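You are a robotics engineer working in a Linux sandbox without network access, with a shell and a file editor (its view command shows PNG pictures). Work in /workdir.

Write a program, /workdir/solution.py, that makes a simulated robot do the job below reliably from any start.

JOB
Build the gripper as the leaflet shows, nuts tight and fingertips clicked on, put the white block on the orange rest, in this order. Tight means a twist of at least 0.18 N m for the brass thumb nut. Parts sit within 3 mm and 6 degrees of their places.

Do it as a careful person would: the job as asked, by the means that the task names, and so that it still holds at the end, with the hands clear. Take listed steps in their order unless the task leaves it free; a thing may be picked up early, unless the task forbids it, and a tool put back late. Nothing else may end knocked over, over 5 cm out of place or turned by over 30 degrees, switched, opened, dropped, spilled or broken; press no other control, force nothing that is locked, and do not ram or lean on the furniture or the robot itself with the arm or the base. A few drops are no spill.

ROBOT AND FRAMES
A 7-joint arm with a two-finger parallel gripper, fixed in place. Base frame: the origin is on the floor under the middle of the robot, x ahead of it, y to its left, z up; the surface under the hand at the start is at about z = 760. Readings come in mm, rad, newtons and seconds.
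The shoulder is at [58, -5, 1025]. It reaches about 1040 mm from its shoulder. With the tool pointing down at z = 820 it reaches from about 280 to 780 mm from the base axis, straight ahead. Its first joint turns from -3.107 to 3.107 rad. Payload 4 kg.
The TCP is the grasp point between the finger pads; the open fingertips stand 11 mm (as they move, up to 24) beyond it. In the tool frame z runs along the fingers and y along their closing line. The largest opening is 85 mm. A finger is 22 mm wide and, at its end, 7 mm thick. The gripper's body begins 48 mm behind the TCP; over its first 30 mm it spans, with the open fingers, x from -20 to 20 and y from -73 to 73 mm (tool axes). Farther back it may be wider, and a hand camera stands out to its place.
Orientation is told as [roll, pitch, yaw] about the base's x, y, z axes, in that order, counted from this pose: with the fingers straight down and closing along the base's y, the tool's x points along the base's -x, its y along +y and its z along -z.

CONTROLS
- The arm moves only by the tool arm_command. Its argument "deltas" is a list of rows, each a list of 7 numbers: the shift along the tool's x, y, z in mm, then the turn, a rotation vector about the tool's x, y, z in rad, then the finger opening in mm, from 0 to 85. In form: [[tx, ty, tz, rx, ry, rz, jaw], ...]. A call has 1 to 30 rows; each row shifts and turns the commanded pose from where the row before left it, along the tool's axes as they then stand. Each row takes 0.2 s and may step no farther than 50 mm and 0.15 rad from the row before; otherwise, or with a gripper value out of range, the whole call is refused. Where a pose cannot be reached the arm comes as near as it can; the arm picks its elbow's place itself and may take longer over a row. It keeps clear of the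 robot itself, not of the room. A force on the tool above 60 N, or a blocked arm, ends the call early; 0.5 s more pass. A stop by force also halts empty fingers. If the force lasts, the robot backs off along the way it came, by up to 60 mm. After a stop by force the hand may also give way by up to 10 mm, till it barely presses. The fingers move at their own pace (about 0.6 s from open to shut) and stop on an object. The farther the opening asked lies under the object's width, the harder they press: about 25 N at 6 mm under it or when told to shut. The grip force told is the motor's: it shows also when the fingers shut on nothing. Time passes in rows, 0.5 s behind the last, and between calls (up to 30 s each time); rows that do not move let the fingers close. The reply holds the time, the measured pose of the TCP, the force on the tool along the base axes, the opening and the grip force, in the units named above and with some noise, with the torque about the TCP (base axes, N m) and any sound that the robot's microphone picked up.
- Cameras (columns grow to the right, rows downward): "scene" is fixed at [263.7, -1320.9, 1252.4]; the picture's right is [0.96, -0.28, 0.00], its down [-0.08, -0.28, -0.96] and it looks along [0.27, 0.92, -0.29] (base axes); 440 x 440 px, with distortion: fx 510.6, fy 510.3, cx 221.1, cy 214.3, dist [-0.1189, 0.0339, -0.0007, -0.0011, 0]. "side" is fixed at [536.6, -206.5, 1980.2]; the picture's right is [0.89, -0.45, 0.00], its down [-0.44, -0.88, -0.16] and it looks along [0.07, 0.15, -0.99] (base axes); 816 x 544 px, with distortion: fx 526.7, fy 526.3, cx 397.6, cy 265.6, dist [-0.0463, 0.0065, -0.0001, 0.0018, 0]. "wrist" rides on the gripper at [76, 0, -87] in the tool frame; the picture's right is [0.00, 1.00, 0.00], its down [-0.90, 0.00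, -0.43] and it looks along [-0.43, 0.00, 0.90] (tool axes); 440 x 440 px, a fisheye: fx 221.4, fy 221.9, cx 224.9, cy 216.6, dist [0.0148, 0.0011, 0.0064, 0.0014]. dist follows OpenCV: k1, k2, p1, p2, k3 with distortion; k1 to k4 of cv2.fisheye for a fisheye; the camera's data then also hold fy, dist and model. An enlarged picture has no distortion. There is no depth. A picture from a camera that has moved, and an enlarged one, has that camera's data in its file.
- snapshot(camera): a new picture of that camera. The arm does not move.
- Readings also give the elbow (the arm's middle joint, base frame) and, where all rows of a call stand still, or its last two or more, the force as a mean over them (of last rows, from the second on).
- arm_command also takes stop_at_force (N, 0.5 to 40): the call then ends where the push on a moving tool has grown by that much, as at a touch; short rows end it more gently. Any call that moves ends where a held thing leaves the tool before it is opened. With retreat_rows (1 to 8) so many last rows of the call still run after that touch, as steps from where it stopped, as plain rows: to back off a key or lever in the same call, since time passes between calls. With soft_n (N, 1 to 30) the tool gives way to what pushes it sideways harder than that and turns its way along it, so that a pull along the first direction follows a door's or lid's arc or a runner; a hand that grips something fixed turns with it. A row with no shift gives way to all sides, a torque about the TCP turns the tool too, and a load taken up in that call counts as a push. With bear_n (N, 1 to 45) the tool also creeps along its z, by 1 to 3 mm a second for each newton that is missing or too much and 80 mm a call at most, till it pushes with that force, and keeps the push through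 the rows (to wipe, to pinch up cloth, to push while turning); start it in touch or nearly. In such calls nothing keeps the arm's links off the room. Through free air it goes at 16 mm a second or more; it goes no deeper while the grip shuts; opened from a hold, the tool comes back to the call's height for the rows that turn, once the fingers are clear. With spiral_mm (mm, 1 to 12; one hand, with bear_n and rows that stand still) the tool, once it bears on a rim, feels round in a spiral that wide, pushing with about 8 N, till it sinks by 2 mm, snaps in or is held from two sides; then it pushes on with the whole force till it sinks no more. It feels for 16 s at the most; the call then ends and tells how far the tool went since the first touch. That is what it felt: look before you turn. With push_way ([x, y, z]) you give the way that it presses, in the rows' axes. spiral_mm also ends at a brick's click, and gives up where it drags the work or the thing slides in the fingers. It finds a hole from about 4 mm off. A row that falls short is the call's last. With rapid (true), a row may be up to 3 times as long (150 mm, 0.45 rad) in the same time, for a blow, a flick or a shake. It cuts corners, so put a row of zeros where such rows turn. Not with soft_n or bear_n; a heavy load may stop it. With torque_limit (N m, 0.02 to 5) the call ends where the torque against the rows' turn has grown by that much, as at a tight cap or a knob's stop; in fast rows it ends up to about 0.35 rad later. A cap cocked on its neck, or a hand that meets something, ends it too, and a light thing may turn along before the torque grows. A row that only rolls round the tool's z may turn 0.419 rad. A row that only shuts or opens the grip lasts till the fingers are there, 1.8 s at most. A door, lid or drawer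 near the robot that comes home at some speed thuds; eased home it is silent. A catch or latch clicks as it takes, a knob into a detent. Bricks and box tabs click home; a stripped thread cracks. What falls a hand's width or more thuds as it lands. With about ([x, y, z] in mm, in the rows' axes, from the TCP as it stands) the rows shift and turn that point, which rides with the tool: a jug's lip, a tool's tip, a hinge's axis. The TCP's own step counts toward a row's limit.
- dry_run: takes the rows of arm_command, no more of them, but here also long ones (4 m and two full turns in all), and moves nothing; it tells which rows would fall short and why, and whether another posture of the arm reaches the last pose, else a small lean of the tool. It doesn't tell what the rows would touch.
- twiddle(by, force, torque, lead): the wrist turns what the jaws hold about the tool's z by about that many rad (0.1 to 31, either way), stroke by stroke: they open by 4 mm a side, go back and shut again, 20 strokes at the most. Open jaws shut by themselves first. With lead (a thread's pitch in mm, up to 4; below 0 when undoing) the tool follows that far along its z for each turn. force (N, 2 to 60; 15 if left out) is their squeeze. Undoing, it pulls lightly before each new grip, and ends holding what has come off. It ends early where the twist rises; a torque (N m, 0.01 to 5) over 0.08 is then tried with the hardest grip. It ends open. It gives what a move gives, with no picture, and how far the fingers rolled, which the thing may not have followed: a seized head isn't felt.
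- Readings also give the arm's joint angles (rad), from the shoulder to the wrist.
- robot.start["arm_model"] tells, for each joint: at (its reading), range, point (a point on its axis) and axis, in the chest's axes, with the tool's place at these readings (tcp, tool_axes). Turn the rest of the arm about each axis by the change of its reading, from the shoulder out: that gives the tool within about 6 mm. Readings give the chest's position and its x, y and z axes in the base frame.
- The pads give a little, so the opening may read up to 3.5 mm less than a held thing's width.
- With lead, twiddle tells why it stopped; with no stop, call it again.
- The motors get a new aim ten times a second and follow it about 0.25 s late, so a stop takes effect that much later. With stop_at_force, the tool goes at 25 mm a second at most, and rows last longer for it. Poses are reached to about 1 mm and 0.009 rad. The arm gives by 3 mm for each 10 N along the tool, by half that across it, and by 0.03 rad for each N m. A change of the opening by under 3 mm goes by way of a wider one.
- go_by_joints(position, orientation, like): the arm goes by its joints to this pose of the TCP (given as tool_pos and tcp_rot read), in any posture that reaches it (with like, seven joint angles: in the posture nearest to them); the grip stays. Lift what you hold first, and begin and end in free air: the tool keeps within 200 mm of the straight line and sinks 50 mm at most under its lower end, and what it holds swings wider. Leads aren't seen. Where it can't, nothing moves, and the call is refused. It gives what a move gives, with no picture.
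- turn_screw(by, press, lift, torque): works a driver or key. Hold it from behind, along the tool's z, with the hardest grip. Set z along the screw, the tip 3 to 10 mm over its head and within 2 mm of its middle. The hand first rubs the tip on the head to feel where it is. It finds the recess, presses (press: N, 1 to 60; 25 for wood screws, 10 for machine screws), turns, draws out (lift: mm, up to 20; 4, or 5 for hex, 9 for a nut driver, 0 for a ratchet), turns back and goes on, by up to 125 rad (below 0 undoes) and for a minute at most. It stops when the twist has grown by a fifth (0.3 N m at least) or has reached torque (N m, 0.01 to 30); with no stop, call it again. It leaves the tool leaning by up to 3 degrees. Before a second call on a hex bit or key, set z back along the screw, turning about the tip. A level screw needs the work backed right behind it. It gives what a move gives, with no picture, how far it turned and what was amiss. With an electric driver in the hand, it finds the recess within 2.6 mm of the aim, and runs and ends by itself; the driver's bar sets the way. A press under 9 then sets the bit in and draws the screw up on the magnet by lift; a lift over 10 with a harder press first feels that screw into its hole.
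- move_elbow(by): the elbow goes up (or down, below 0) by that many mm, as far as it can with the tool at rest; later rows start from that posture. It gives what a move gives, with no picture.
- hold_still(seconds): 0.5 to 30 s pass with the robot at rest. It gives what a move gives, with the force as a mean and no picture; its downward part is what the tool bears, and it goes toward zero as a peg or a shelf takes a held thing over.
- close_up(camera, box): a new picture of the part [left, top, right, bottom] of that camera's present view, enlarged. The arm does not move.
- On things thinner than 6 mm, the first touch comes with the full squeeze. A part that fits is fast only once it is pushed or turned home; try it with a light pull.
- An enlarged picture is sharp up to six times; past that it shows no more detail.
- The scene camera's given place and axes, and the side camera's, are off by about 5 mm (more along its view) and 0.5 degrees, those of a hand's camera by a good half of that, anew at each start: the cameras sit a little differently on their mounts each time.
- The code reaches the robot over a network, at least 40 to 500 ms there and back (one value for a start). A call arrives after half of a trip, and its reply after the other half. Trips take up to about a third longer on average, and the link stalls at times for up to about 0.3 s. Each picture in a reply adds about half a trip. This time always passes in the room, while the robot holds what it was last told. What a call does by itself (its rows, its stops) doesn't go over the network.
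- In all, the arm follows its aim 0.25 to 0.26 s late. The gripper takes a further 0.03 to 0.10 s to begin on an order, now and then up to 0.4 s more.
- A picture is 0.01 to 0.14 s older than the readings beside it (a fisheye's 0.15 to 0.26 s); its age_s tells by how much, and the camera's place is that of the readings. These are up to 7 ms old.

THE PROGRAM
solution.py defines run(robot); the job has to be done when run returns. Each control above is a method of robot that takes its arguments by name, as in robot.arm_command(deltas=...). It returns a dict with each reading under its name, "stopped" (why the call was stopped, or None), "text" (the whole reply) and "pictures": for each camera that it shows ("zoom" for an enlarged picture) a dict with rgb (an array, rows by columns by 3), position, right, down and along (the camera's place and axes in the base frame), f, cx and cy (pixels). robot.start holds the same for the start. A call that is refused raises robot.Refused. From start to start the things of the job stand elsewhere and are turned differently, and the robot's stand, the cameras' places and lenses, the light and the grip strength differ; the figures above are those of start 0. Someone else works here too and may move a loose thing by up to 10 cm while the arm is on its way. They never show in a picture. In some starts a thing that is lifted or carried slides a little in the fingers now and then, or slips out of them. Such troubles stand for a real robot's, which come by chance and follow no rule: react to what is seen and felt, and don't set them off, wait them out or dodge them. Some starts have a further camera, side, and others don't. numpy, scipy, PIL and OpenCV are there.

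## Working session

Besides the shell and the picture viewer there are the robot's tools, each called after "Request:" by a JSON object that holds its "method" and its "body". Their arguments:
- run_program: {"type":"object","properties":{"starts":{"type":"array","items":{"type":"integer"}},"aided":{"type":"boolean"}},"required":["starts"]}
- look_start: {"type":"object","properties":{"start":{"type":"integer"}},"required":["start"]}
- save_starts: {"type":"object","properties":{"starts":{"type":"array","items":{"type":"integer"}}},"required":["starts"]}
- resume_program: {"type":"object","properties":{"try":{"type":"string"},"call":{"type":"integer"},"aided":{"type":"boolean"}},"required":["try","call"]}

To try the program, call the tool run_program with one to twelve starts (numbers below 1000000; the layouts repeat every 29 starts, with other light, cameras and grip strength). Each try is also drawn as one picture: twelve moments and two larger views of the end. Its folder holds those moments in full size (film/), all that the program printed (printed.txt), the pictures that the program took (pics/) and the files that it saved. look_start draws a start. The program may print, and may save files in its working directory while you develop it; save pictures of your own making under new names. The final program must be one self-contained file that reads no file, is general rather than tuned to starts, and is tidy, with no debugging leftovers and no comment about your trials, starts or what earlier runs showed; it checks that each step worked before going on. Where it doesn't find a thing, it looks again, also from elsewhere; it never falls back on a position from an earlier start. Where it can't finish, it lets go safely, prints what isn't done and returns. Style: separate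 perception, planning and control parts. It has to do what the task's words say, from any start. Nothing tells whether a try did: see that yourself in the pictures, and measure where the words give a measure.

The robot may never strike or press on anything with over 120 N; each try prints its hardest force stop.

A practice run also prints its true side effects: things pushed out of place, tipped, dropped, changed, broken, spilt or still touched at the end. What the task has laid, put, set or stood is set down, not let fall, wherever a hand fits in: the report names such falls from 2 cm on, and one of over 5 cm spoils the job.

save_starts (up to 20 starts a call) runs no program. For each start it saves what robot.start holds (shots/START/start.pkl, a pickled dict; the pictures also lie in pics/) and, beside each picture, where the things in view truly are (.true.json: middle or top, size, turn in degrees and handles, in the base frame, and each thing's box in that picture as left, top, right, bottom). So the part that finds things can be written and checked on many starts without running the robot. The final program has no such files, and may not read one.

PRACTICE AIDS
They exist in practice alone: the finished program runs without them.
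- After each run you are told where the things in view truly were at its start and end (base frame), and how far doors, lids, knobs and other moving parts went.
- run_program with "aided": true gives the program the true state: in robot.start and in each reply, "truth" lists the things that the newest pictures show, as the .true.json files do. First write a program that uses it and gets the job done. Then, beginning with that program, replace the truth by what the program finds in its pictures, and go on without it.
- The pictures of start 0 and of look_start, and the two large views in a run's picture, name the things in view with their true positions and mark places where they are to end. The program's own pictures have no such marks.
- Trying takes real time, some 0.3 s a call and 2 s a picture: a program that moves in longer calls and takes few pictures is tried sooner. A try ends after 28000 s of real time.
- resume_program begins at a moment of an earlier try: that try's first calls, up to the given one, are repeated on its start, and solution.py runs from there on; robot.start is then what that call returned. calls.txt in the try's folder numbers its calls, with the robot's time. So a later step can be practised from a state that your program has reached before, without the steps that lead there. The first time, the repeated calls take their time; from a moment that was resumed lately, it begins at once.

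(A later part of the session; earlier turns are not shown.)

```bash
cd /workdir && sed -n '/STEP 0/,$p' runs/025_start6/log.txt | cut -c1-215 | head -26; echo; sed -n '/STEP 7/,/STEP 8/p' runs/025_start11/log.txt | cut -c1-150 | head -32; grep "^survey" runs/025_start0/log.txt | head -1 | tail -c 120;  grep "^survey" runs/025_start16/log.txt | head -1 | cut -c1-12
```

```text
STEP 0 servo call 55 clock 113 real 448 cpu 57
  id v17 servo g0.45 [ 635.  534.  770.] t90 err[-0.3  0.5 -0.1] tilt90 3s
  id v19 link g0.19 [ 623.  536.  781.] t95 err[254.1 -16.9   2.4] tilt17 3s
  id v21 link g0.14 [ 681.  539.  767.] t90 err[311.7 -14.2 -12.4] tilt17 2s
  to_seat None
  to_mat 0.8(g0.3 s0.3 e0.2) w40 o51/47 lean 15/15 1s
  confirm v23 d[ 0.3  0.   0.7] r[ 0.  -0.5  0. ] err[ 0.4  0.9 -0.1] tilt90
  took w40.4 g43
   #82 refused go_by_joints it found no way there; nothing moved
     from [ 606.1  521.4  943.4] [  0.  -14.8   7.5] [ 47.   64.8  -3.1  18.2  12.5  85.6 139.8] to [ 510.  -125.7  943.4] [ -0. -15.  50.] [-25.1  24.4   0.   97.6 -17.3  55.4 -95.3]
   #83 refused go_by_joints it found no way there; nothing moved
     from [ 606.1  521.4  943.4] [  0.  -14.8   7.5] [ 47.   64.8  -3.1  18.2  12.5  85.6 139.8] to [ 683.1  146.5  950.3] [  -0.5    7.8 -146.5] [11.6 44.6  0.  57.9 -3.5 70.6 22.9]
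  hand v24 g0.69 d [-0.3 -0.2  0.2] r [-0.1  0.4 -0. ] err[-0.5  1.6  0.2] tilt90 aim d[-1.9  1.2 -1.1] r[-0.  0.  0.]
   #90 arm_com {'stop_at_force': 2.5} z803.4 F [ 0.4  0.8  0.4] Tz 0.00 w40.4 g42 stopped in row 12: FORCE 
  id v25 servo g0.58 [ 520. -113.  780.] t90 err[ 0.2  1.4 -0.2] tilt90 2s
  to_seat None
  to_mat 2.4(g0.8 s0.9 e0.6) w54 o65/61 lean 45/45 1s
  confirm v27 d[ 0.1 -0.   1. ] r[-0.  -0.3  0. ] err[ 0.9  2.2 -0.2] tilt90
  took w54.1 g42
   #110 go_by_j {} z916.3 F [-0.4  0.3  0. ] Tz 0.02 w37.9 g0 the held thing left the tool; the commanded pose is now the measured one {'heard': 'thud'}
!! Setback in fitting the servo: the arm was stopped on its way.
  id v29 servo g0.56 [ 524. -122.  780.] t90 err[ 0.3  1.2 -0.2] tilt90 2s
  to_seat None
  to_mat 2.2(g0.9 s0.7 e0.6) w54 o65/61 lean 45/45 1s
  confirm v31 d[ 0.1  0.   1.1] r[-0.  -0.1  0. ] err[-0.4  2.  -0.2] tilt90
  took w54.2 g42

STEP 7 spacer call 296 clock 588 real 1143 cpu 124
  id v77 spacer g0.73 [ 659. -216.  768.] t93 err[-0.3  0.1 -0. ] tilt90 1s
  to_seat None
  to_mat 0.4(g0.4 s0.0 e0.0) w16 o27/23 lean 3/0 1s
  confirm v79 d[-0. -0. -0.] r[ 0.1 -0.2  0. ] err[-0.3  0.1 -0. ] tilt90
   #306 arm_com {'stop_at_force': 4} z801.2 F [-0.6  0.7  0.2] Tz 0.00 w26.9 g0 stopped in row 11: FORCE 
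!! Setback in fitting the spacer: the fingers did not get a good hold of it.
  id v81 spacer g0.69 [ 659. -216.  768.] t87 err[-0.4  0.1  0. ] tilt90 1s
  to_seat None
  to_mat 0.9(g0.4 s0.2 e0.2) w16 o27/23 lean 12/15 1s
  confirm v83 d[-0.2 -0.1  0.4] r[-0.1  0.3 -0. ] err[-0.8 -0.2  0. ] tilt90
   #322 arm_com {'stop_at_force': 4} z800.2 F [ 0.  -0.1  0.2] Tz 0.04 w27.8 g0 stopped in row 11: FORCE 
!! Setback in fitting the spacer: the fingers did not get a good hold of it.
  id v85 spacer g0.72 [ 659. -216.  768.] t93 err[-0.4  0.1 -0.4] tilt90 1s
  to_seat None
  to_mat 1.3(g0.5 s0.3 e0.4) w16 o27/23 lean 27/30 1s
  confirm v87 d[-0.2 -0.1 -1. ] r[ 0.1 -0.4  0. ] err[-1.4 -0.2 -0.4] tilt90
   #338 arm_com {'stop_at_force': 4} z797.3 F [ 0.   0.5 -0.2] Tz 0.02 w27.2 g0 stopped in row 13: FORCE 
!! Setback in fitting the spacer: the fingers did not get a good hold of it.
  id v89 spacer g0.70 [ 659. -216.  768.] t87 err[-0.2  0.2  0.2] tilt90 1s
  to_seat None
  to_mat 1.6(g0.9 s0.7 e0.0) w16 o27/23 lean 15/0 1s
  confirm v91 d[-0.1 -0.7 -0.3] r[ 0.2 -0.   0. ] err[ 0.1 -0.5  0.2] tilt90
   #354 arm_com {'stop_at_force': 4} z805.1 F [ 0.3 -0.2  0.5] Tz 0.00 w27.4 g0 stopped in row 10: FORCE 
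!! Setback in fitting the spacer: the fingers did not get a good hold of it.
  id v93 spacer g0.67 [ 659. -216.  768.] t87 err[-0.4  0.1  0.1] tilt90 2s
  to_seat None
  to_mat 1.9(g0.3 s0.8 e0.8) w16 o23/23 lean 50/52 1s
  confirm v95 d[ 0.1  0.2  1.7] r[-0.  0. -0.] err[-2.1  0.2  0.1] tilt90
  took w15.9 g30
  hand v96 g0.63 d [ 0.5 -0.   0.6] r [-0.   0.5  0. ] err[-2.4  0.7 -0.1] tilt88 aim d[-1.2  0.3 -0.8] r[ 0.3  0.1 -0. ]
   #380 arm_com {'stop_at_force': 2.5} z796.3 F [-0.4 -0.7 -0.1] Tz 0.00 w15.9 g30 stopped in row 12: FORCE 
o 0.32; spacer 0.36; link 0.32; link 0.32; spacer 0.34; spacer 0.34; servo 0.31; spacer 0.32; link 0.31; spacer 0.33 []
survey v14 c
```

```bash
cd /workdir; ls; ls v | head -80; wc -l src/*
```

```text
__pycache__
dev.py
mk
pics
py
runs
shots
solution.py
src
start0
v
NONUT
_lib.py
a.png
a1.py
a2.py
a3.py
a4.py
b.png
b1.py
b2.py
b3.py
b4.py
b5.py
b6.py
b7.py
ba.py
c1.py
c2.py
c27.npy
c3.py
cases.pkl
collect.py
d1.py
data.py
e1.py
e2.py
ed.py
fj.py
fj2.py
fp.py
g.py
h1.py
h2.py
h3.py
h4.pkl
h4.py
h5.py
i1.py
i2.py
jig.pkl
jig2.pkl
jr.py
lay.py
leaf.png
leaf1.png
leaf2.png
leaf3.png
leaf4.png
leaf5.png
leaf6.png
log.py
p0.png
p1.png
p2.png
p3.png
p4.png
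p5.png
p6.png
pfit.py
poses_a.pkl
poses_b.pkl
rect.py
resume.txt
side0.png
side1.png
sight1.pkl
sight10.pkl
sight11.pkl
sight12.pkl
sight15.pkl
sight17.pkl
sight2.pkl
sight24.pkl
sight3.pkl
sight6.pkl
sight7.pkl
sight8.pkl
st.py
sum.py
t1.png
    83 src/base.py
    18 src/draw.py
   115 src/s00_head.py
   162 src/s10_solid.py
   228 src/s15_shapes.py
   166 src/s20_view.py
   131 src/s25_bench.py
   420 src/s30_find.py
    53 src/s40_state.py
   124 src/s50_reach.py
   217 src/s55_grasp.py
   145 src/s70_arm.py
   228 src/s75_scout.py
   174 src/s80_build.py
   145 src/s85_job.py
    11 src/s90_run.py
  2420 total
```

```bash
cd /workdir; cat src/s00_head* src/s15_shapes* 
```

```text
"""Builds the gripper of the leaflet on its jig and lays the white block on the orange rest.

The file has five parts: geometry helpers, the shapes of the parts, perception (fitting those
shapes to the hand camera's pictures), planning (reach, clearance, grasps) and control.
Lengths are in mm, angles in rad, poses are 4 x 4 matrices in the base frame.
"""
import itertools
from collections import namedtuple
from contextlib import suppress
from functools import cached_property, lru_cache, partial

import cv2
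import numpy as np
from scipy.linalg import block_diag
from scipy.spatial import cKDTree
from scipy.spatial.transform import Rotation

# ======================================================================================
# Geometry helpers
# ======================================================================================

X, Y, Z = np.eye(3)
DEG = np.pi / 180


def turn(vector):
    """Rotation matrix of a rotation vector."""
    return cv2.Rodrigues(np.asarray(vector, float))[0]


def turn_vector(rotation):
    """Rotation vector of a rotation matrix."""
    return Rotation.from_matrix(rotation[:3, :3]).as_rotvec()


def pose(place=(0, 0, 0), rotation=None):
    out = np.eye(4)
    out[:3, 3] = place
    if rotation is not None:
        out[:3, :3] = rotation
    return out


def flat_pose(x, y, z, yaw=0.0):
    return pose((x, y, z), turn(Z * yaw))


def inverse(frame):
    return pose(-frame[:3, :3].T @ frame[:3, 3], frame[:3, :3].T)


def apply(frame, points):
    return np.asarray(points, float) @ frame[:3, :3].T + frame[:3, 3]


def shifted(frame, offset):
    """The frame moved by an offset that is given in base axes."""
    return pose(frame[:3, 3] + offset, frame[:3, :3])


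def turned_about(frame, vector, pivot):
    """The frame turned by a rotation vector (base axes) about a point."""
    rotation = turn(vector)
    return pose(pivot + rotation @ (frame[:3, 3] - pivot), rotation @ frame[:3, :3])


def nearest_on_path(path, point):
    """The pose on a path of straight legs that is nearest to a point."""
    poses = []
    for start, end in zip(path, path[1:]):
        leg = end[:3, 3] - start[:3, 3]
        share = np.clip((point - start[:3, 3]) @ leg / max(leg @ leg, 1e-9), 0, 1)
        poses.append(start @ pose(share * leg @ start[:3, :3], turn(share * turn_vector(inverse(start) @ end))))
    return min(poses, key=lambda frame: length(frame[:3, 3] - point))


def length(vector):
    return float(np.linalg.norm(vector))


def dot(a, b):
    return np.sum(a * b, axis=-1)


def unit(vector):
    vector = np.asarray(vector, float)
    return vector / np.maximum(np.linalg.norm(vector, axis=-1, keepdims=True), 1e-9)


def wrap(angle):
    return (angle + np.pi) % (2 * np.pi) - np.pi


def heading(vector):
    return float(np.arctan2(vector[1], vector[0]))


def angle_between(a, b):
    return float(np.arccos(np.clip(unit(a) @ unit(b), -1, 1)))


def shortest_turn(a, b):
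    """Rotation vector that brings direction a to direction b."""
    axis = np.cross(a, b)
    if length(axis) < 1e-9:
        axis = np.cross(a, X if abs(unit(a)[0]) < 0.9 else Y)
    return unit(axis) * angle_between(a, b)


def axes_along(z_axis, x_hint):
    """Right-handed axes with the given z and with x as near to the hint as can be."""
    z_axis = unit(z_axis)
    y_axis = unit(np.cross(z_axis, x_hint))
    return np.column_stack([np.cross(y_axis, z_axis), y_axis, z_axis])


ARM_LENGTH, ARM_ANGLE = 55.0, 40 * DEG
GEAR_AXIS, LINK_AXIS, STUD, TAB = (-73.0, 18.0), (-41.0, 9.0), (-121.0, 37.0), (57.0, 29.0)
KNUCKLE = (GEAR_AXIS[0] + ARM_LENGTH * np.cos(ARM_ANGLE), GEAR_AXIS[1] + ARM_LENGTH * np.sin(ARM_ANGLE))
PLATE_Z, ARM_Z, FINGER_Z, DECK_Z, STUD_TOP = 40.0, 52.0, 60.0, 68.0, 85.0
TABLE_Z, GROOVE_Z, THREAD_LENGTH, SNAP_TRAVEL, TIGHT = 760.0, 11.1, 6.5, 5.0, 0.25
REST_MIDDLE, REST_SIZE = np.array([82.0, 0.0, DECK_Z]), (122.0, 30.8)


def jig_shape():
    """The empty jig: origin under its middle, x toward the orange rest."""
    jig = Solid(spacing=2.5, voxel=1.0)
    jig.prism(rectangle(-144.8, 145.2, -75, 75), 0, 8, top=0.5, bottom=0, walls=0)
    jig.rim(rectangle(-138.5, -72, -71.7, -60.3), 8, 1)
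    half = [(-29, 18.2), (-58.5, 49)] + arc(-128, 44, 5, 90, 180)
    jig.prism(half + mirrored(half), PLATE_Z - 3, PLATE_Z, [rectangle(-103.8, -62.2, 7.35, 28.65)], walls=0)
    jig.prism(rectangle(21.2, 143, -15.4, 15.4), DECK_Z - 4, DECK_Z, top=0.7)
    for side in (1, -1):
        jig.pin(STUD[0], side * STUD[1], 3, PLATE_Z, STUD_TOP, 1.2, 2.0)
        jig.pin(TAB[0], side * TAB[1], 7, 8, FINGER_Z)
        for x, y in (GEAR_AXIS, LINK_AXIS):
            if (x, y * side) != GEAR_AXIS:
                jig.pin(x, side * y, 5.1, PLATE_Z, ARM_Z).pin(x, side * y, 3, ARM_Z, 65, 3, 1.6)
            along_arm = flat_pose(x, side * y, 0, side * ARM_ANGLE)

            def across(y0, y1):
                corners = at_height(rectangle(49.6, 60, *sorted((y0, y1))), 0)
                return [tuple(corner[:2]) for corner in apply(along_arm, corners)]

            jig.prism(across(-11.2, 11.2), 8, ARM_Z, top=0.4, bottom=0.4, walls=0.6)
            for ear in (1, -1):
                jig.prism(across(ear * 6.5, ear * 11.2), ARM_Z, 58.2, top=0.3, bottom=0, walls=0,
                          upper=across(ear * 10.8, ear * 11.6))
    return jig.done()


def servo_shape():
    body = rectangle(-29.8, 9.8, -9.8, 9.8)
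    servo = Solid().prism(body, 0, 36, bottom=1).rim(body, 9.1, 0).rim(body, 20.3, 0)
    servo.prism(rectangle(-36.9, -29.8, -9, 9), 26, 28.5).prism(rectangle(9.8, 17, -9, 9), 26, 28.5)
    return servo.pin(0, 0, 5.5, 36, 38.2).pin(0, 0, 2.95, 38.2, 45.7, 1.7, 1.8).done()


def gear_arm_shape(teeth):
    root = 15.4
    angle = neck = np.degrees(np.arcsin(6.5 / root))
    outline = arc(ARM_LENGTH, 0, 6.5, -90, 90)
    for tooth in teeth:
        flank = [(15.34, -1.4, 0), (17.8, -1.07, 0), (19.73, -0.43, 0), (19.73, 0.43, 0), (17.8, 1.07, 0)]
        outline += arc(0, 0, root, angle, tooth - 5.2)[:-1]
        outline += [tuple(corner[:2]) for corner in apply(flat_pose(0, 0, 0, tooth * DEG), flank)]
        angle = tooth + 5.2
    outline += arc(0, 0, root, angle, 360 - neck)
    arm = Solid().prism(outline, 0, 8, [circle(0, 0, 3.35)], bottom=0.5, walls=0.4)
    return arm.pin(ARM_LENGTH, 0, 3, 8, 21, 3, 1.6).done()


def link_shape():
    link = Solid().prism(arc(ARM_LENGTH, 0, 6.5, -90, 90) + arc(0, 0, 6.5, 90, 270), 0, 8, [circle(0, 0, 3.45)])
    return link.pin(ARM_LENGTH, 0, 3, 8, 21, 3, 1.6).done()


def finger_shape(side):
    outline = (arc(0, 0, 7.5, 74.3, 254.3) + [(29, -16), (64, -31.85)]
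               + arc(97.7, -24.35, 7.5, -90, 90) + [(67.4, -16.85), (34.2, -1.7)])
    finger = Solid().prism(outline if side > 0 else mirrored(outline), 0, 7.8,
                           [circle(0, 0, 3.55), circle(32, -9 * side, 3.55)])
    y = -24.35 * side
    tab = rectangle(80.8, 94.9, y - 2.8, y + 2.8)
    finger.prism(tab, 7.8, 15, top=0.5, bottom=0)
    return finger.prism(tab, 15, 16.8, bottom=0, walls=0, upper=rectangle(82, 93.7, y - 2.1, y + 2.1)).done()


def spacer_shape():
    return Solid(spacing=1.0).prism(circle(0, 0, 8), 0.2, 19.8, [circle(0, 0, 3.45)], bottom=1).done()


def cover_shape():
    half = arc(34.9, 12.7, 5, 0, 76) + [(3, 26), (-37.5, 26)] + arc(-48, 37, 10.5, 0, 180)
    holes = [circle(x, y * side, radius) for side in (1, -1)
             for x, y, radius in ((-48, 37, 3.5), (0, 18, 3.8), (32, 9, 3.8))]
    return Solid(spacing=2.0).prism(half + mirrored(half), 0.1, 7.9, holes, bottom=1).done()


def nut_shape():
    bore = [circle(0, 0, 3.35)]
    nut = Solid(spacing=1.0).prism(circle(0, 0, 12.78), 4, 15, bore, bottom=1)
    return nut.prism(circle(0, 0, 7), 0, 4, bore, top=0, bottom=1).done()


def fingertip_shape():
    return Solid(spacing=1.0).prism(rectangle(-15, 15, -10.85, 10.85), 0.1, 16.9, bottom=1).done()


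def block_shape():
    return Solid(spacing=2.5).prism(rectangle(-59, 59, -12.4, 12.4), 0, 16).done()


def slab_shape(length_x, length_y, height):
    """A board or box that lies on the table."""
    outline = rectangle(-length_x / 2, length_x / 2, -length_y / 2, length_y / 2)
    return Solid(spacing=5.0, voxel=2.0).prism(outline, 0, height, bottom=0, walls=0).done()


# Two opposite faces by which a part can be held. The frame lies midway between them, with y along
# the closing line; the faces reach half_x and half_z from there.
Pinch = namedtuple("Pinch", "frame width half_x half_z cost", defaults=[0.0])
LENGTHWISE, FLATWISE = turn(Z * np.pi / 2), turn(X * np.pi / 2)


class Kind:
    """A sort of part: its shape and colour, how it can be held, and the turns that leave it the same."""

    def __init__(self, name, solid, colour, pinches, spins=1, flips=False, topples=False, rights_itself=0.0,
                 squeeze=16.0):
        self.name, self.solid, self.colour, self.pinches, self.squeeze = name, solid, colour, pinches, squeeze
        self.is_round, self.topples, self.rights_itself = spins > 2, topples, rights_itself
        self.twins = np.array([turn(Z * 2 * np.pi * spin / spins) @ turn(X * np.pi * flip)
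                               for flip in range(1 + flips) for spin in range(spins)])

    def is_usual(self, up):
        """Whether it is common for the part to lie with this direction of its own pointing up."""
        return up[2] > 0.55 or (self.topples and up[2] > -0.35)

    def twin_frames(self, frame):
        centre = self.solid.centre
        if self.is_round and abs(frame[2, 2]) < 0.999:
            frame = pose(frame[:3, 3], axes_along(frame[:3, 2], Z))
        return np.array([frame @ pose(centre - twin @ centre, twin) for twin in self.twins])


BY_THE_PIN = [Pinch(flat_pose(ARM_LENGTH, 0, 13.5, yaw * DEG), 6, 2.5, 4.5, 1.3) for yaw in range(0, 180, 30)]


def gear_arm(name, teeth):
    pinches = [Pinch(pose((35, 0, 4)), 13, 20, 4), Pinch(pose((30, 0, 4), FLATWISE), 8, 20, 6.5, 0.5)]
    return Kind(name, gear_arm_shape(teeth), "grey", pinches + BY_THE_PIN, rights_itself=40 * DEG)


def finger(name, side):
    bends = np.array([(0, 0, 3.9), (31.6, -8.9 * side, 3.9), (65.7, -24.35 * side, 3.9), (97.7, -24.35 * side, 3.9)])
    pinches = [Pinch(flat_pose(*(start + end) / 2, heading(end - start)), 15, length(end - start) / 2, 3.9, cost)
               for start, end, cost in zip(bends, bends[1:], (0.0, 0.3, 1.0))]
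    tab = (87.85, -24.35 * side, 11.5)
    pinches += [Pinch(pose(tab), 5.6, 7, 3.5, 1.4), Pinch(pose(tab, LENGTHWISE), 14.1, 2.8, 3.5, 1.5)]
    return Kind(name, finger_shape(side), "grey", pinches, rights_itself=40 * DEG)


JIG, MAT = jig_shape(), slab_shape(270, 210, 10)
SERVO = Kind("servo", servo_shape(), "dark",
             [Pinch(pose((-10, 0, 18)), 19.6, 19.8, 18), Pinch(pose((-10, 0, 13), LENGTHWISE), 39.6, 9.8, 13, 0.2),
              Pinch(pose((-10, 0, 27.2), LENGTHWISE), 53.9, 9, 1.3, 0.6),
              Pinch(pose((-10, 0, 32.5), LENGTHWISE), 39.6, 9.8, 3.5, 0.4)], topples=True)
DRIVEN_ARM = gear_arm("gear arm with seven teeth", range(170, 291, 20))
IDLE_ARM = gear_arm("gear arm with six teeth", range(80, 181, 20))
LINK = Kind("link", link_shape(), "grey",
            [Pinch(pose((27.5, 0, 4)), 13, 27.5, 4), Pinch(pose((27.5, 0, 4), LENGTHWISE), 68, 2.5, 4, 0.8)]
            + BY_THE_PIN, topples=True, rights_itself=38 * DEG)
LEFT_FINGER, RIGHT_FINGER = finger("left finger", 1), finger("right finger", -1)
SPACER = Kind("spacer", spacer_shape(), "white", [Pinch(pose((0, 0, 10)), 16, 2.5, 9.8)],
              spins=24, flips=True, topples=True, rights_itself=12 * DEG)
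COVER = Kind("cover", cover_shape(), "red",
             [Pinch(pose((-17, 0, 4)), 52, 20, 3.9)]
             + [Pinch(pose((-48, side * 34, 4), LENGTHWISE), 21, 6, 3.9, 1.3) for side in (1, -1)], flips=True)
NUT = Kind("thumb nut", nut_shape(), "brass", [Pinch(pose((0, 0, 9.5)), 25.5, 3.5, 5.5)],
           spins=24, topples=True, rights_itself=12 * DEG)
FINGERTIP = Kind("fingertip", fingertip_shape(), "blue",
                 [Pinch(pose((0, 0, 8.5)), 21.7, 15, 8.4), Pinch(pose((0, 0, 8.5), LENGTHWISE), 30, 10.8, 8.4, 0.1)],
                 spins=2, topples=True, rights_itself=25 * DEG)
BLOCK = Kind("white block", block_shape(), "white", [Pinch(pose((0, 0, 8)), 24.5, 58, 8)], spins=2, flips=True,
             squeeze=5.0)

# The job in its order: each part with its place in the jig's frame, and how far it slides down between guides.
Step = namedtuple("Step", "kind seat travel")
STEPS = [Step(SERVO, flat_pose(*GEAR_AXIS, 14), 26),
         Step(DRIVEN_ARM, flat_pose(*GEAR_AXIS, ARM_Z, ARM_ANGLE), 8),
         Step(IDLE_ARM, flat_pose(GEAR_AXIS[0], -GEAR_AXIS[1], ARM_Z, -ARM_ANGLE), 13),
         *(Step(LINK, flat_pose(LINK_AXIS[0], side * LINK_AXIS[1], ARM_Z, side * ARM_ANGLE), 13) for side in (1, -1)),
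         Step(LEFT_FINGER, flat_pose(*KNUCKLE, FINGER_Z), 13),
         Step(RIGHT_FINGER, flat_pose(KNUCKLE[0], -KNUCKLE[1], FINGER_Z), 13),
         *(Step(SPACER, flat_pose(STUD[0], side * STUD[1], PLATE_Z), 45) for side in (1, -1)),
         Step(COVER, flat_pose(GEAR_AXIS[0], 0, FINGER_Z), 25),
         *(Step(NUT, flat_pose(STUD[0], side * STUD[1], DECK_Z), 17) for side in (1, -1)),
         *(Step(FINGERTIP, flat_pose(TAB[0], side * TAB[1], DECK_Z), 9) for side in (1, -1)),
         Step(BLOCK, pose(REST_MIDDLE), 17)]
KINDS = list(dict.fromkeys(step.kind for step in STEPS))


# The robot's own hand

WRIST_LENGTH, UPPER_ARM, FOREARM = 309.5, 421.0, 314.0
CAMERA_IN_TOOL = pose((76.2, 0, -85.5), axes_along((-0.43, 0, 0.903), Y))
DOWN = np.diag([-1.0, 1.0, -1.0])
PAD_WIDTH, PAD_LENGTH, WIDEST = 22.0, 37.5, 85.0


def tip_reach(opening):
    """How far the fingertips stand beyond the TCP."""
    return np.sqrt(57.15 ** 2 - (opening / 2 - 5.5) ** 2) - 32.95


def hand_boxes(opening, closed_to=None):
    """The hand as boxes (low corner, high corner) in the tool frame; the first two are the pads.

    With closed_to, the pads' boxes reach as far down as the pads come on their way to that width.
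    """
    half, tip = opening / 2, tip_reach(opening)
    lowest = tip if closed_to is None else max(tip, tip_reach(closed_to))
    one_side = [((-11, half, tip - PAD_LENGTH), (11, half + 7, lowest)),
                ((-11, half + 7, tip - PAD_LENGTH), (11, half + 13, tip - 6)),
                ((-14, half, tip - 55), (14, half + 30, tip - PAD_LENGTH)),
                ((-20, min(half, 12), -95), (20, max(63, half + 32), tip - 55))]
    boxes = []
    for (x0, y0, z0), (x1, y1, z1) in one_side:
        boxes += [((x0, y0, z0), (x1, y1, z1)), ((x0, -y1, z0), (x1, -y0, z1))]
    boxes += [((-20, -40, -97), (20, 40, -48)), ((-40, -40, -WRIST_LENGTH - 45), (40, 40, -97)),
              ((40, -15, -122), (98, 15, -80)), ((35, -49, -166), (78, 49, -126)), ((-55, -18, -124), (-30, 18, -79))]
    return np.array(boxes, float)


@lru_cache(maxsize=None)
def hand_shape(opening):
    """What of the hand can stand in the hand camera's way (opening in whole mm)."""
    hand = Solid(spacing=50.0, voxel=1.0)
    for low, high in hand_boxes(opening)[:9] + [[-1.5], [1.5]]:
        hand.prism(rectangle(low[0], high[0], low[1], high[1]), max(low[2], -70), high[2], walls=0)
    return hand.done()
```

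```bash
cd /workdir; cat src/s40_state* src/s70_arm* src/s75_scout*
```

```text
class Bench:
    """What is known of the work place: the jig, what is seated on it, and the loose parts as last seen."""

    def __init__(self):
        self.ground, self.jig = Ground(TABLE_Z), None
        self.seated, self.glimpsed, self.examined = [], [], []

    def assembly(self):
        """The jig and the seated parts, as (solid, frame)."""
        return ([] if self.jig is None else [(JIG, self.jig)]) + [(part.kind.solid, part.frame) for part in self.seated]

    def things(self, but=None):
        loose = [(part.kind.solid, part.frame) for part in self.glimpsed + self.examined if part is not but]
        return self.assembly() + loose

    def cartons(self):
        return [(solid, frame) for solid, frame in self.ground.slabs if solid is not MAT]

    def is_over_jig(self, point, margin=0.0):
        return bool(np.all(np.abs(apply(inverse(self.jig), point)[:2]) < JIG.high[:2] + margin))

    def unseated_kinds(self):
        return list(dict.fromkeys(step.kind for step in STEPS[len(self.seated):]))

    def forget(self, part):
        self.glimpsed = [other for other in self.glimpsed if other is not part]
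        self.examined = [other for other in self.examined if other is not part]

    def note_glimpses(self, sightings):
        self.glimpsed = [sighting for sighting in distinct(self.glimpsed + sightings)
                         if not any(overlap(sighting, other) for other in self.examined)]

    def note_examined(self, part):
        for other in self.glimpsed + self.examined:
            if overlap(part, other):
                self.forget(other)
        self.examined.append(part)

    def neighbours(self, part, within):
        """The parts next to one that have only been glimpsed."""
        tree = cKDTree(apply(part.frame, part.kind.solid.corners)[:, :2])
        return [other for other in self.glimpsed
                if tree.query(apply(other.frame, other.kind.solid.skin)[::10, :2])[0].min() < within]

    def open_ground(self, scan):
        """The cells of a scan in which neither the jig nor a carton shows."""
        mask = np.ones(scan.known.shape, np.uint8)
        for solid, frame in self.assembly() + self.cartons():
            cells = scan.flattened(apply(frame, solid.corners))
            cv2.fillConvexPoly(mask, cv2.convexHull(np.clip(cells, -3000, 3000).astype(np.int32)), 0)
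        return mask > 0

# ======================================================================================
# Control: the arm and its camera
# ======================================================================================

class Setback(Exception):
    """A step did not work out; the caller may try it another way."""


class Unreachable(Setback):
    """The arm refused a move."""


class Arm:
    """Moves the tool, and keeps track of the pose that it was last told to take."""

    def __init__(self, robot):
        self.robot, self.reading = robot, robot.start
        self.reach = Reach(robot.start)
        self.aim, self.jaw, self.heard = self.pose, WIDEST, ""

    @property
    def pose(self):
        return pose(self.reading["tool_pos"], Rotation.from_euler("xyz", self.reading["tcp_rot"]).as_matrix() @ DOWN)

    @property
    def width(self):
        return self.reading["width"]

    @property
    def joints(self):
        return np.array(self.reading["joint angles"], float)

    @property
    def is_gripping(self):
        return self.reading["grip_force"] > 3.5 and self.width > 2

    def mean_force(self):
        return np.array(self.call("arm_command", deltas=self.still_rows(2))["mean force"], float)

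    def call(self, control, **arguments):
        try:
            self.reading = getattr(self.robot, control)(**arguments)
        except self.robot.Refused as refusal:
            raise Unreachable(f"the arm refused a move ({refusal})") from refusal
        self.heard += self.reading.get("heard", "")
        return self.reading

    def rows(self, path, step=45.0, angle_step=0.14):
        rows, here = [], self.aim
        for goal in path:
            shift, spin = goal[:3, 3] - here[:3, 3], turn_vector(here[:3, :3].T @ goal[:3, :3])
            count = int(max(length(shift) / step, length(spin) / angle_step)) + 1
            for done in range(count):
                axes = here[:3, :3] @ turn(spin * done / count)
                rows.append([*map(float, np.r_[axes.T @ shift, spin] / count), float(self.jaw)])
            here = goal
        return rows

    def still_rows(self, count):
        return [[0.0] * 6 + [float(self.jaw)]] * count

    def follow(self, path, step=45.0, pause=0, **options):
        """Goes along the poses; tells whether it came to their end."""
        rows = self.rows(path, step) + self.still_rows(pause)
        for first in range(0, len(rows), 30):
            reply = self.call("arm_command", deltas=rows[first:first + 30], **options)
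            if reply["stopped"] or any("out of reach" in key for key in reply):
                start = self.aim
                self.rest()
                if "as much as was asked" in (reply["stopped"] or ""):
                    self.aim = nearest_on_path([start, *path], self.aim[:3, 3])
                return False
        self.aim = path[-1]
        return True

    def move(self, path, step=45.0, pause=0):
        if not self.follow(path, step, pause):
            raise Setback("the arm did not get where it was sent")

    def rest(self):
        """Lets the arm come to rest, and counts further moves from where it then stands."""
        self.call("hold_still", seconds=0.5)
        self.aim = self.pose

    def set_jaw(self, opening):
        self.jaw = float(np.clip(opening, 0, WIDEST))
        self.call("arm_command", deltas=self.still_rows(1))

    def twiddle(self):
        """Turns a nut on for a while, and ends with the fingers open. Tells whether it came tight."""
        reply = self.call("twiddle", by=31, force=15, torque=TIGHT, lead=1.0)
        self.jaw = self.width
        self.rest()
        return "rose to the torque" in (reply["stopped"] or "")

    def swing_to(self, goal, halvings=2):
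        """Goes through free air by the joints, into the posture with the elbow up; in legs if it has to."""
        angles, joints = Rotation.from_matrix(goal[:3, :3] @ DOWN).as_euler("xyz"), self.reach.joints(goal)
        try:
            reply = self.call("go_by_joints", position=goal[:3, 3].tolist(), orientation=angles.tolist(),
                              like=joints.tolist())
        except Unreachable:
            if not halvings:
                raise
            self.swing_to(self.reach.tool((self.joints + joints) / 2), halvings - 1)
            return self.swing_to(goal, halvings - 1)
        self.aim = goal
        if reply["stopped"]:
            self.rest()
            raise Setback("the arm was stopped on its way")


class Camera:
    """The hand camera."""

    def __init__(self, arm):
        self.arm, self.lens = arm, arm.robot.start["pictures"]["wrist"]
        self.mount = np.eye(4)
        self._seats = [inverse(arm.pose) @ camera_pose(self.lens)]

    @property
    def seat(self):
        """The camera's told pose in the tool's frame, averaged over all readings."""
        seats = np.array(self._seats)
        return pose(seats[:, :3, 3].mean(0), Rotation.from_matrix(seats[:, :3, :3]).mean().as_matrix())

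    def zoom(self, target, radius, blockers=()):
        """An enlarged picture of a ball round the target."""
        local = apply(inverse(self.arm.pose @ self.seat @ self.mount), target)
        ring = local + np.array(circle(0, 0, radius)) @ axes_along(local, X)[:, :2].T
        slopes = ring[:, :2] / np.maximum(ring[:, 2:], 0.3 * length(local))
        middle, half = (slopes.max(0) + slopes.min(0)) / 2, max(np.ptp(slopes, axis=0).max() / 2, 0.16)
        window = np.c_[middle + rectangle(-half, half, -half, half), np.ones(4)]
        corners = lens_pixels(self.lens, apply(camera_pose(self.lens), window))
        size = np.array(self.lens["rgb"].shape[1::-1])
        low = np.clip([corners[[0, 3], 0].max(), corners[:2, 1].max()], 0, size - 40)
        high = np.clip([corners[1:3, 0].min(), corners[2:, 1].min()], low + 40, size)
        picture = self.arm.robot.close_up(camera="wrist", box=np.rint(np.r_[low, high]).astype(int).tolist())
        view = View(picture["pictures"]["zoom"], self.mount, blockers)
        view.coarsen(target, 0.3)
        self._seats.append(inverse(self.arm.pose) @ view.told)
        view.tool = view.told @ inverse(self.seat)
        view.blockers.append((hand_shape(int(round(self.arm.width))), view.tool))
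        return view


class Pilot:
    """Flies the hand over the bench."""

    def __init__(self, arm, bench):
        self.arm, self.bench = arm, bench

    def airspace(self):
        return Airspace(self.arm.reach, self.bench.ground.table_z, self.bench.things() + self.bench.cartons())

    def body(self, load=None):
        """Points of the hand, and of what it holds, in the tool's frame."""
        hand = [box_lattice(hand_boxes(opening)).reshape(-1, 3) for opening in (self.arm.jaw, self.arm.width)]
        return np.vstack(hand + ([] if load is None else [apply(load.in_tool, load.kind.solid.corners)]))

    def go(self, goal, load=None):
        arm = self.arm
        first, last = self.airspace().route(arm.aim, arm.joints, goal, self.body(load))
        if not np.allclose(first, arm.aim):
            arm.move([first])
        arm.swing_to(last)
        if np.allclose(last, goal):
            arm.move([goal], pause=1)
        elif not arm.follow([goal], step=5.0, pause=2, stop_at_force=6):
            arm.move([last], step=10.0)
            raise Setback("the hand met something on its way down")

    def go_to_see(self, target, seen_at, yaw):
        """Brings the hand to where it has a point at a given place before it, with nothing in between."""
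        airspace, body = self.airspace(), self.body()
        screens = self.bench.assembly() + self.bench.cartons()
        ring = target + at_height(circle(0, 0, 12), 8)

        def hidden_share(tool):
            eye = apply(tool, CAMERA_IN_TOOL[:3, 3])
            return max((solid.hides(apply(inverse(frame), ring), apply(inverse(frame), eye)).mean()
                        for solid, frame in screens), default=0.0)

        for farther in (0, 25, 60):
            tools = [tool for tool in self.arm.reach.viewpoints(target, seen_at + farther * Z, yaw)[:120]
                     if airspace.headroom(tool, body) > 8]
            for tool in sorted(tools[:40], key=lambda tool: round(3 * hidden_share(tool)))[:9:4]:
                try:
                    return self.go(tool)
                except Unreachable:
                    continue
        raise Setback("there is no place to look from")


class Scout:
    """Takes the pictures, and keeps what is known of the bench up to date."""

    FAR, NEAR = (60, 0, 290), ((90, -45, 105), (15, 45, 90))
    TILES = ((-160, -90), (-480, -90), (-480, 150), (-160, 150), (160, 150), (480, 150), (480, -90), (160, -90))
    # Looks at the jig: the point in its frame, where that is before the hand, the hand's turn, the picture's radius.
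    JIG_LOOKS = (((-60, 0, 50), (90, 0, 110), -100, 110), ((-60, 0, 50), (0, 0, 85), -100, 80),
                 ((50, 0, 60), (10, 0, 100), 0, 100), ((50, 0, 60), (100, 0, 90), 100, 100),
                 ((-60, 0, 50), (0, 0, 85), 100, 80))

    def __init__(self, pilot):
        self.pilot, self.arm, self.bench = pilot, pilot.arm, pilot.bench
        self.camera = Camera(self.arm)

    def picture(self, target, radius):
        return self.camera.zoom(target, radius, self.bench.assembly() + self.bench.cartons())

    def look(self, target, seen_at, yaw, radius):
        self.pilot.go_to_see(target, np.array(seen_at, float), yaw)
        return self.picture(target, radius)

    def places_for_jig(self):
        """Where the first pictures show something like the orange rest, then places all round the front."""
        rests = [entry for picture in self.arm.robot.start["pictures"].values()
                 for entry in orange_rests(picture["rgb"], partial(lens_pixels, picture), TABLE_Z)]
        for _, frame in sorted(rests, key=lambda entry: entry[0])[:4]:
            yield frame[:3, 3]
        for azimuth in (0, 30, -30, 60, -60):
            yield np.r_[(self.arm.reach.shoulder + turn(Z * azimuth * DEG) @ X * 460)[:2], TABLE_Z + DECK_Z]

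    def find_jig(self):
        for place in self.places_for_jig():
            view = self.look(place, (40, 0, 250), self.arm.reach.easy_yaw(place), 200)
            for _, rest in orange_rests(view.rgb, view.project, TABLE_Z)[:2]:
                grade, jig = fit_jig_roughly([view], rest)
                if grade > 0.25 and self.measure_jig(jig):
                    return
        raise Setback("the jig was not found")

    def measure_jig(self, jig):
        """Measures the jig's pose and the camera's mount; tells whether the jig is really there."""
        views, easy_yaw = [], self.arm.reach.easy_yaw(jig[:3, 3])
        for point, seen_at, spin, radius in self.JIG_LOOKS:
            self.pilot.go_to_see(apply(jig, point), np.array(seen_at, float), easy_yaw + spin * DEG)
            views.append(self.picture(apply(jig, point), radius))
        mount, jig = calibrate(views, *guess_mount(views, jig), hold_height=False)
        if support(views, JIG, jig) < 0.4:
            return False
        self.bench.jig = jig
        jig[2, 3] = self.bench.ground.table_z = self.felt_height(apply(jig, REST_MIDDLE)) - DECK_Z
        self.camera.mount, self.bench.jig = calibrate(views, mount, jig, hold_height=True)
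        return True

    def felt_height(self, point):
        """The height of a surface near a point, by a light touch with the shut fingers."""
        self.arm.set_jaw(0)
        above = pose(point + Z * (tip_reach(0) + 7), turn(Z * self.arm.reach.easy_yaw(point)) @ DOWN)
        self.pilot.go(above)
        missed = self.arm.follow([shifted(above, -14 * Z)], step=1.0, stop_at_force=3)
        height = point[2] if missed else self.arm.pose[2, 3] - tip_reach(0)
        self.arm.move([shifted(above, 20 * Z)])
        return height

    def overview(self, place):
        self.arm.jaw = WIDEST
        place = np.r_[place[:2], self.bench.ground.table_z]
        return self.look(place, self.FAR, heading(self.bench.jig[:3, 1]) + np.pi, 195)

    def glimpse(self, views, anyhow=False):
        """Renews what is known of the loose parts in wide pictures."""
        bench = self.bench
        kinds = [kind for kind in bench.unseated_kinds() if anyhow or kind is not BLOCK]
        for part in bench.glimpsed + bench.examined:
            if part.kind in kinds and any(view.shows(view.project(part.frame[:3, 3]), 40) for view in views):
                bench.forget(part)
        for view in views:
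            scan = Scan(view, view.ground_point(bench.ground.table_z + 12), 250)
            bench.note_glimpses(find_parts(scan, kinds, bench.ground, bench.open_ground(scan), anyhow))

    def survey(self, anyhow=False):
        """Looks over the whole work area."""
        bench = self.bench
        views = [self.overview(apply(bench.jig, (x, y, 0))) for x, y in self.TILES]
        if not any(solid is MAT for solid, _ in bench.ground.slabs):
            bench.ground.slabs += find_mats(views, bench.jig)
        if not any(part.kind is BLOCK for part in bench.examined):
            self.seek_block(views)
        self.glimpse(views, anyhow)

    def seek_block(self, views):
        """Follows up what looks like the white block in wide pictures, and notes the box that it lies on."""
        ground, found = self.bench.ground, []
        glimpses = [sighting for sighting in (find_block(view, ground.table_z) for view in views) if sighting]
        for glimpse in sorted(distinct(glimpses), key=lambda sighting: -sighting.grade)[:3]:
            middle = middle_of(BLOCK, glimpse.frame)
            yaw = self.arm.reach.easy_yaw(middle)
            wide = self.look(middle, (70, -50, 190), yaw, 150)
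            glimpse = find_block(wide, ground.table_z)
            if glimpse:
                pair = [wide, self.look(middle_of(BLOCK, glimpse.frame), (0, 50, 120), yaw, 85)]
                frame = fit_pose(pair, BLOCK.solid, glimpse.frame, 8, springs=level_springs(False), rounds=14)
                found.append((judged(pair, BLOCK, frame), wide))
                if found[-1][0].grade > 0.7:
                    break
        if found:
            block, wide = max(found, key=lambda entry: entry[0].grade)
            if block.grade > 0.5:
                self.bench.note_examined(block)
                if block.frame[2, 3] > ground.table_z + 20 and not self.bench.cartons():
                    ground.slabs.append(find_carton(wide, block.frame, ground.table_z))

    def examine(self, glimpse, anyhow=False):
        """Looks closely at a glimpsed part, from two sides."""
        kinds = [kind for kind in self.bench.unseated_kinds()
                 if kind is glimpse.kind or kind.colour == glimpse.kind.colour == "grey"]
        if not kinds:
            return self.bench.forget(glimpse)
        middle, radius = middle_of(glimpse.kind, glimpse.frame), max(kind.solid.radius for kind in kinds) + 20
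        yaw = self.arm.reach.easy_yaw(middle)
        yaw += wrap(2 * (heading(glimpse.frame[:3, 0]) - yaw)) / 2 * (glimpse.kind.colour == "grey")
        self.arm.jaw = WIDEST
        try:
            views = [self.look(middle, seen_at, yaw, radius) for seen_at in self.NEAR]
        finally:
            self.bench.forget(glimpse)
        part = identify(views, kinds, middle, self.bench.ground, anyhow)
        if part.grade > 0.38:
            self.bench.note_examined(part)

    def locate(self, kind):
        """A loose part of a kind, seen closely enough to take it, with its neighbours seen closely too."""
        bench = self.bench
        for search, anyhow in enumerate((False, False, True)):
            if search:
                self.survey(anyhow)
            while not any(part.kind is kind for part in bench.examined):
                leads = [glimpse for glimpse in bench.glimpsed
                         if glimpse.kind is kind or glimpse.kind.colour == kind.colour == "grey"]
                if not leads:
                    break
                self.examine(max(leads, key=lambda lead: lead.grade + (lead.kind is kind)), anyhow)
            for part in sorted(bench.examined, key=lambda part: -part.grade - bench.is_over_jig(part.frame[:3, 3])):
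                if part.kind is kind:
                    for neighbour in bench.neighbours(part, 35):
                        if any(neighbour is glimpse for glimpse in bench.glimpsed):
                            self.examine(neighbour, anyhow)
                    if any(part is other for other in bench.examined):
                        return part
        raise Setback(f"no {kind.name} was found")

    def confirm(self, part):
        """How a part's pose has to be corrected, by a picture from where the hand now is."""
        middle = middle_of(part.kind, part.frame)
        view = self.picture(middle, part.kind.solid.radius + 12)
        springs = np.diag([3, 3, 300] + [3e6, 3e6, 1e3])
        seen = judged([view], part.kind, fit_pose([view], part.kind.solid, part.frame, 2.5, springs=springs))
        if seen.grade < 0.3 or length(middle_of(part.kind, seen.frame) - middle) > 3:
            raise Setback("it is no longer where it was seen")
        return seen.frame @ inverse(part.frame)

    def in_hand(self, load):
        """The load, with its pose in the tool's frame as a picture shows it."""
        kind = load.kind
        view = self.picture(middle_of(kind, self.arm.pose @ load.in_tool), kind.solid.radius + 10)
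        return load._replace(in_tool=inverse(view.tool) @ find_in_hand(view, kind, view.tool @ load.in_tool).frame)

    def inspect(self, kind, seat):
        """The sighting of a part that should lie on its seat, from two sides."""
        self.arm.jaw = WIDEST
        middle, yaw = middle_of(kind, seat), yaw_of(self.arm.aim)
        views = [self.look(middle, seen_at, yaw, kind.solid.radius + 20) for seen_at in self.NEAR[::-1]]
        return find_on_seat(views, kind, seat)

    def search_jig(self, step):
        """Looks for a part that has fallen onto the jig, or sits badly on its seat."""
        part = self.inspect(step.kind, self.bench.jig @ step.seat)
        if part.grade > 0.5:
            self.bench.note_examined(part)
```

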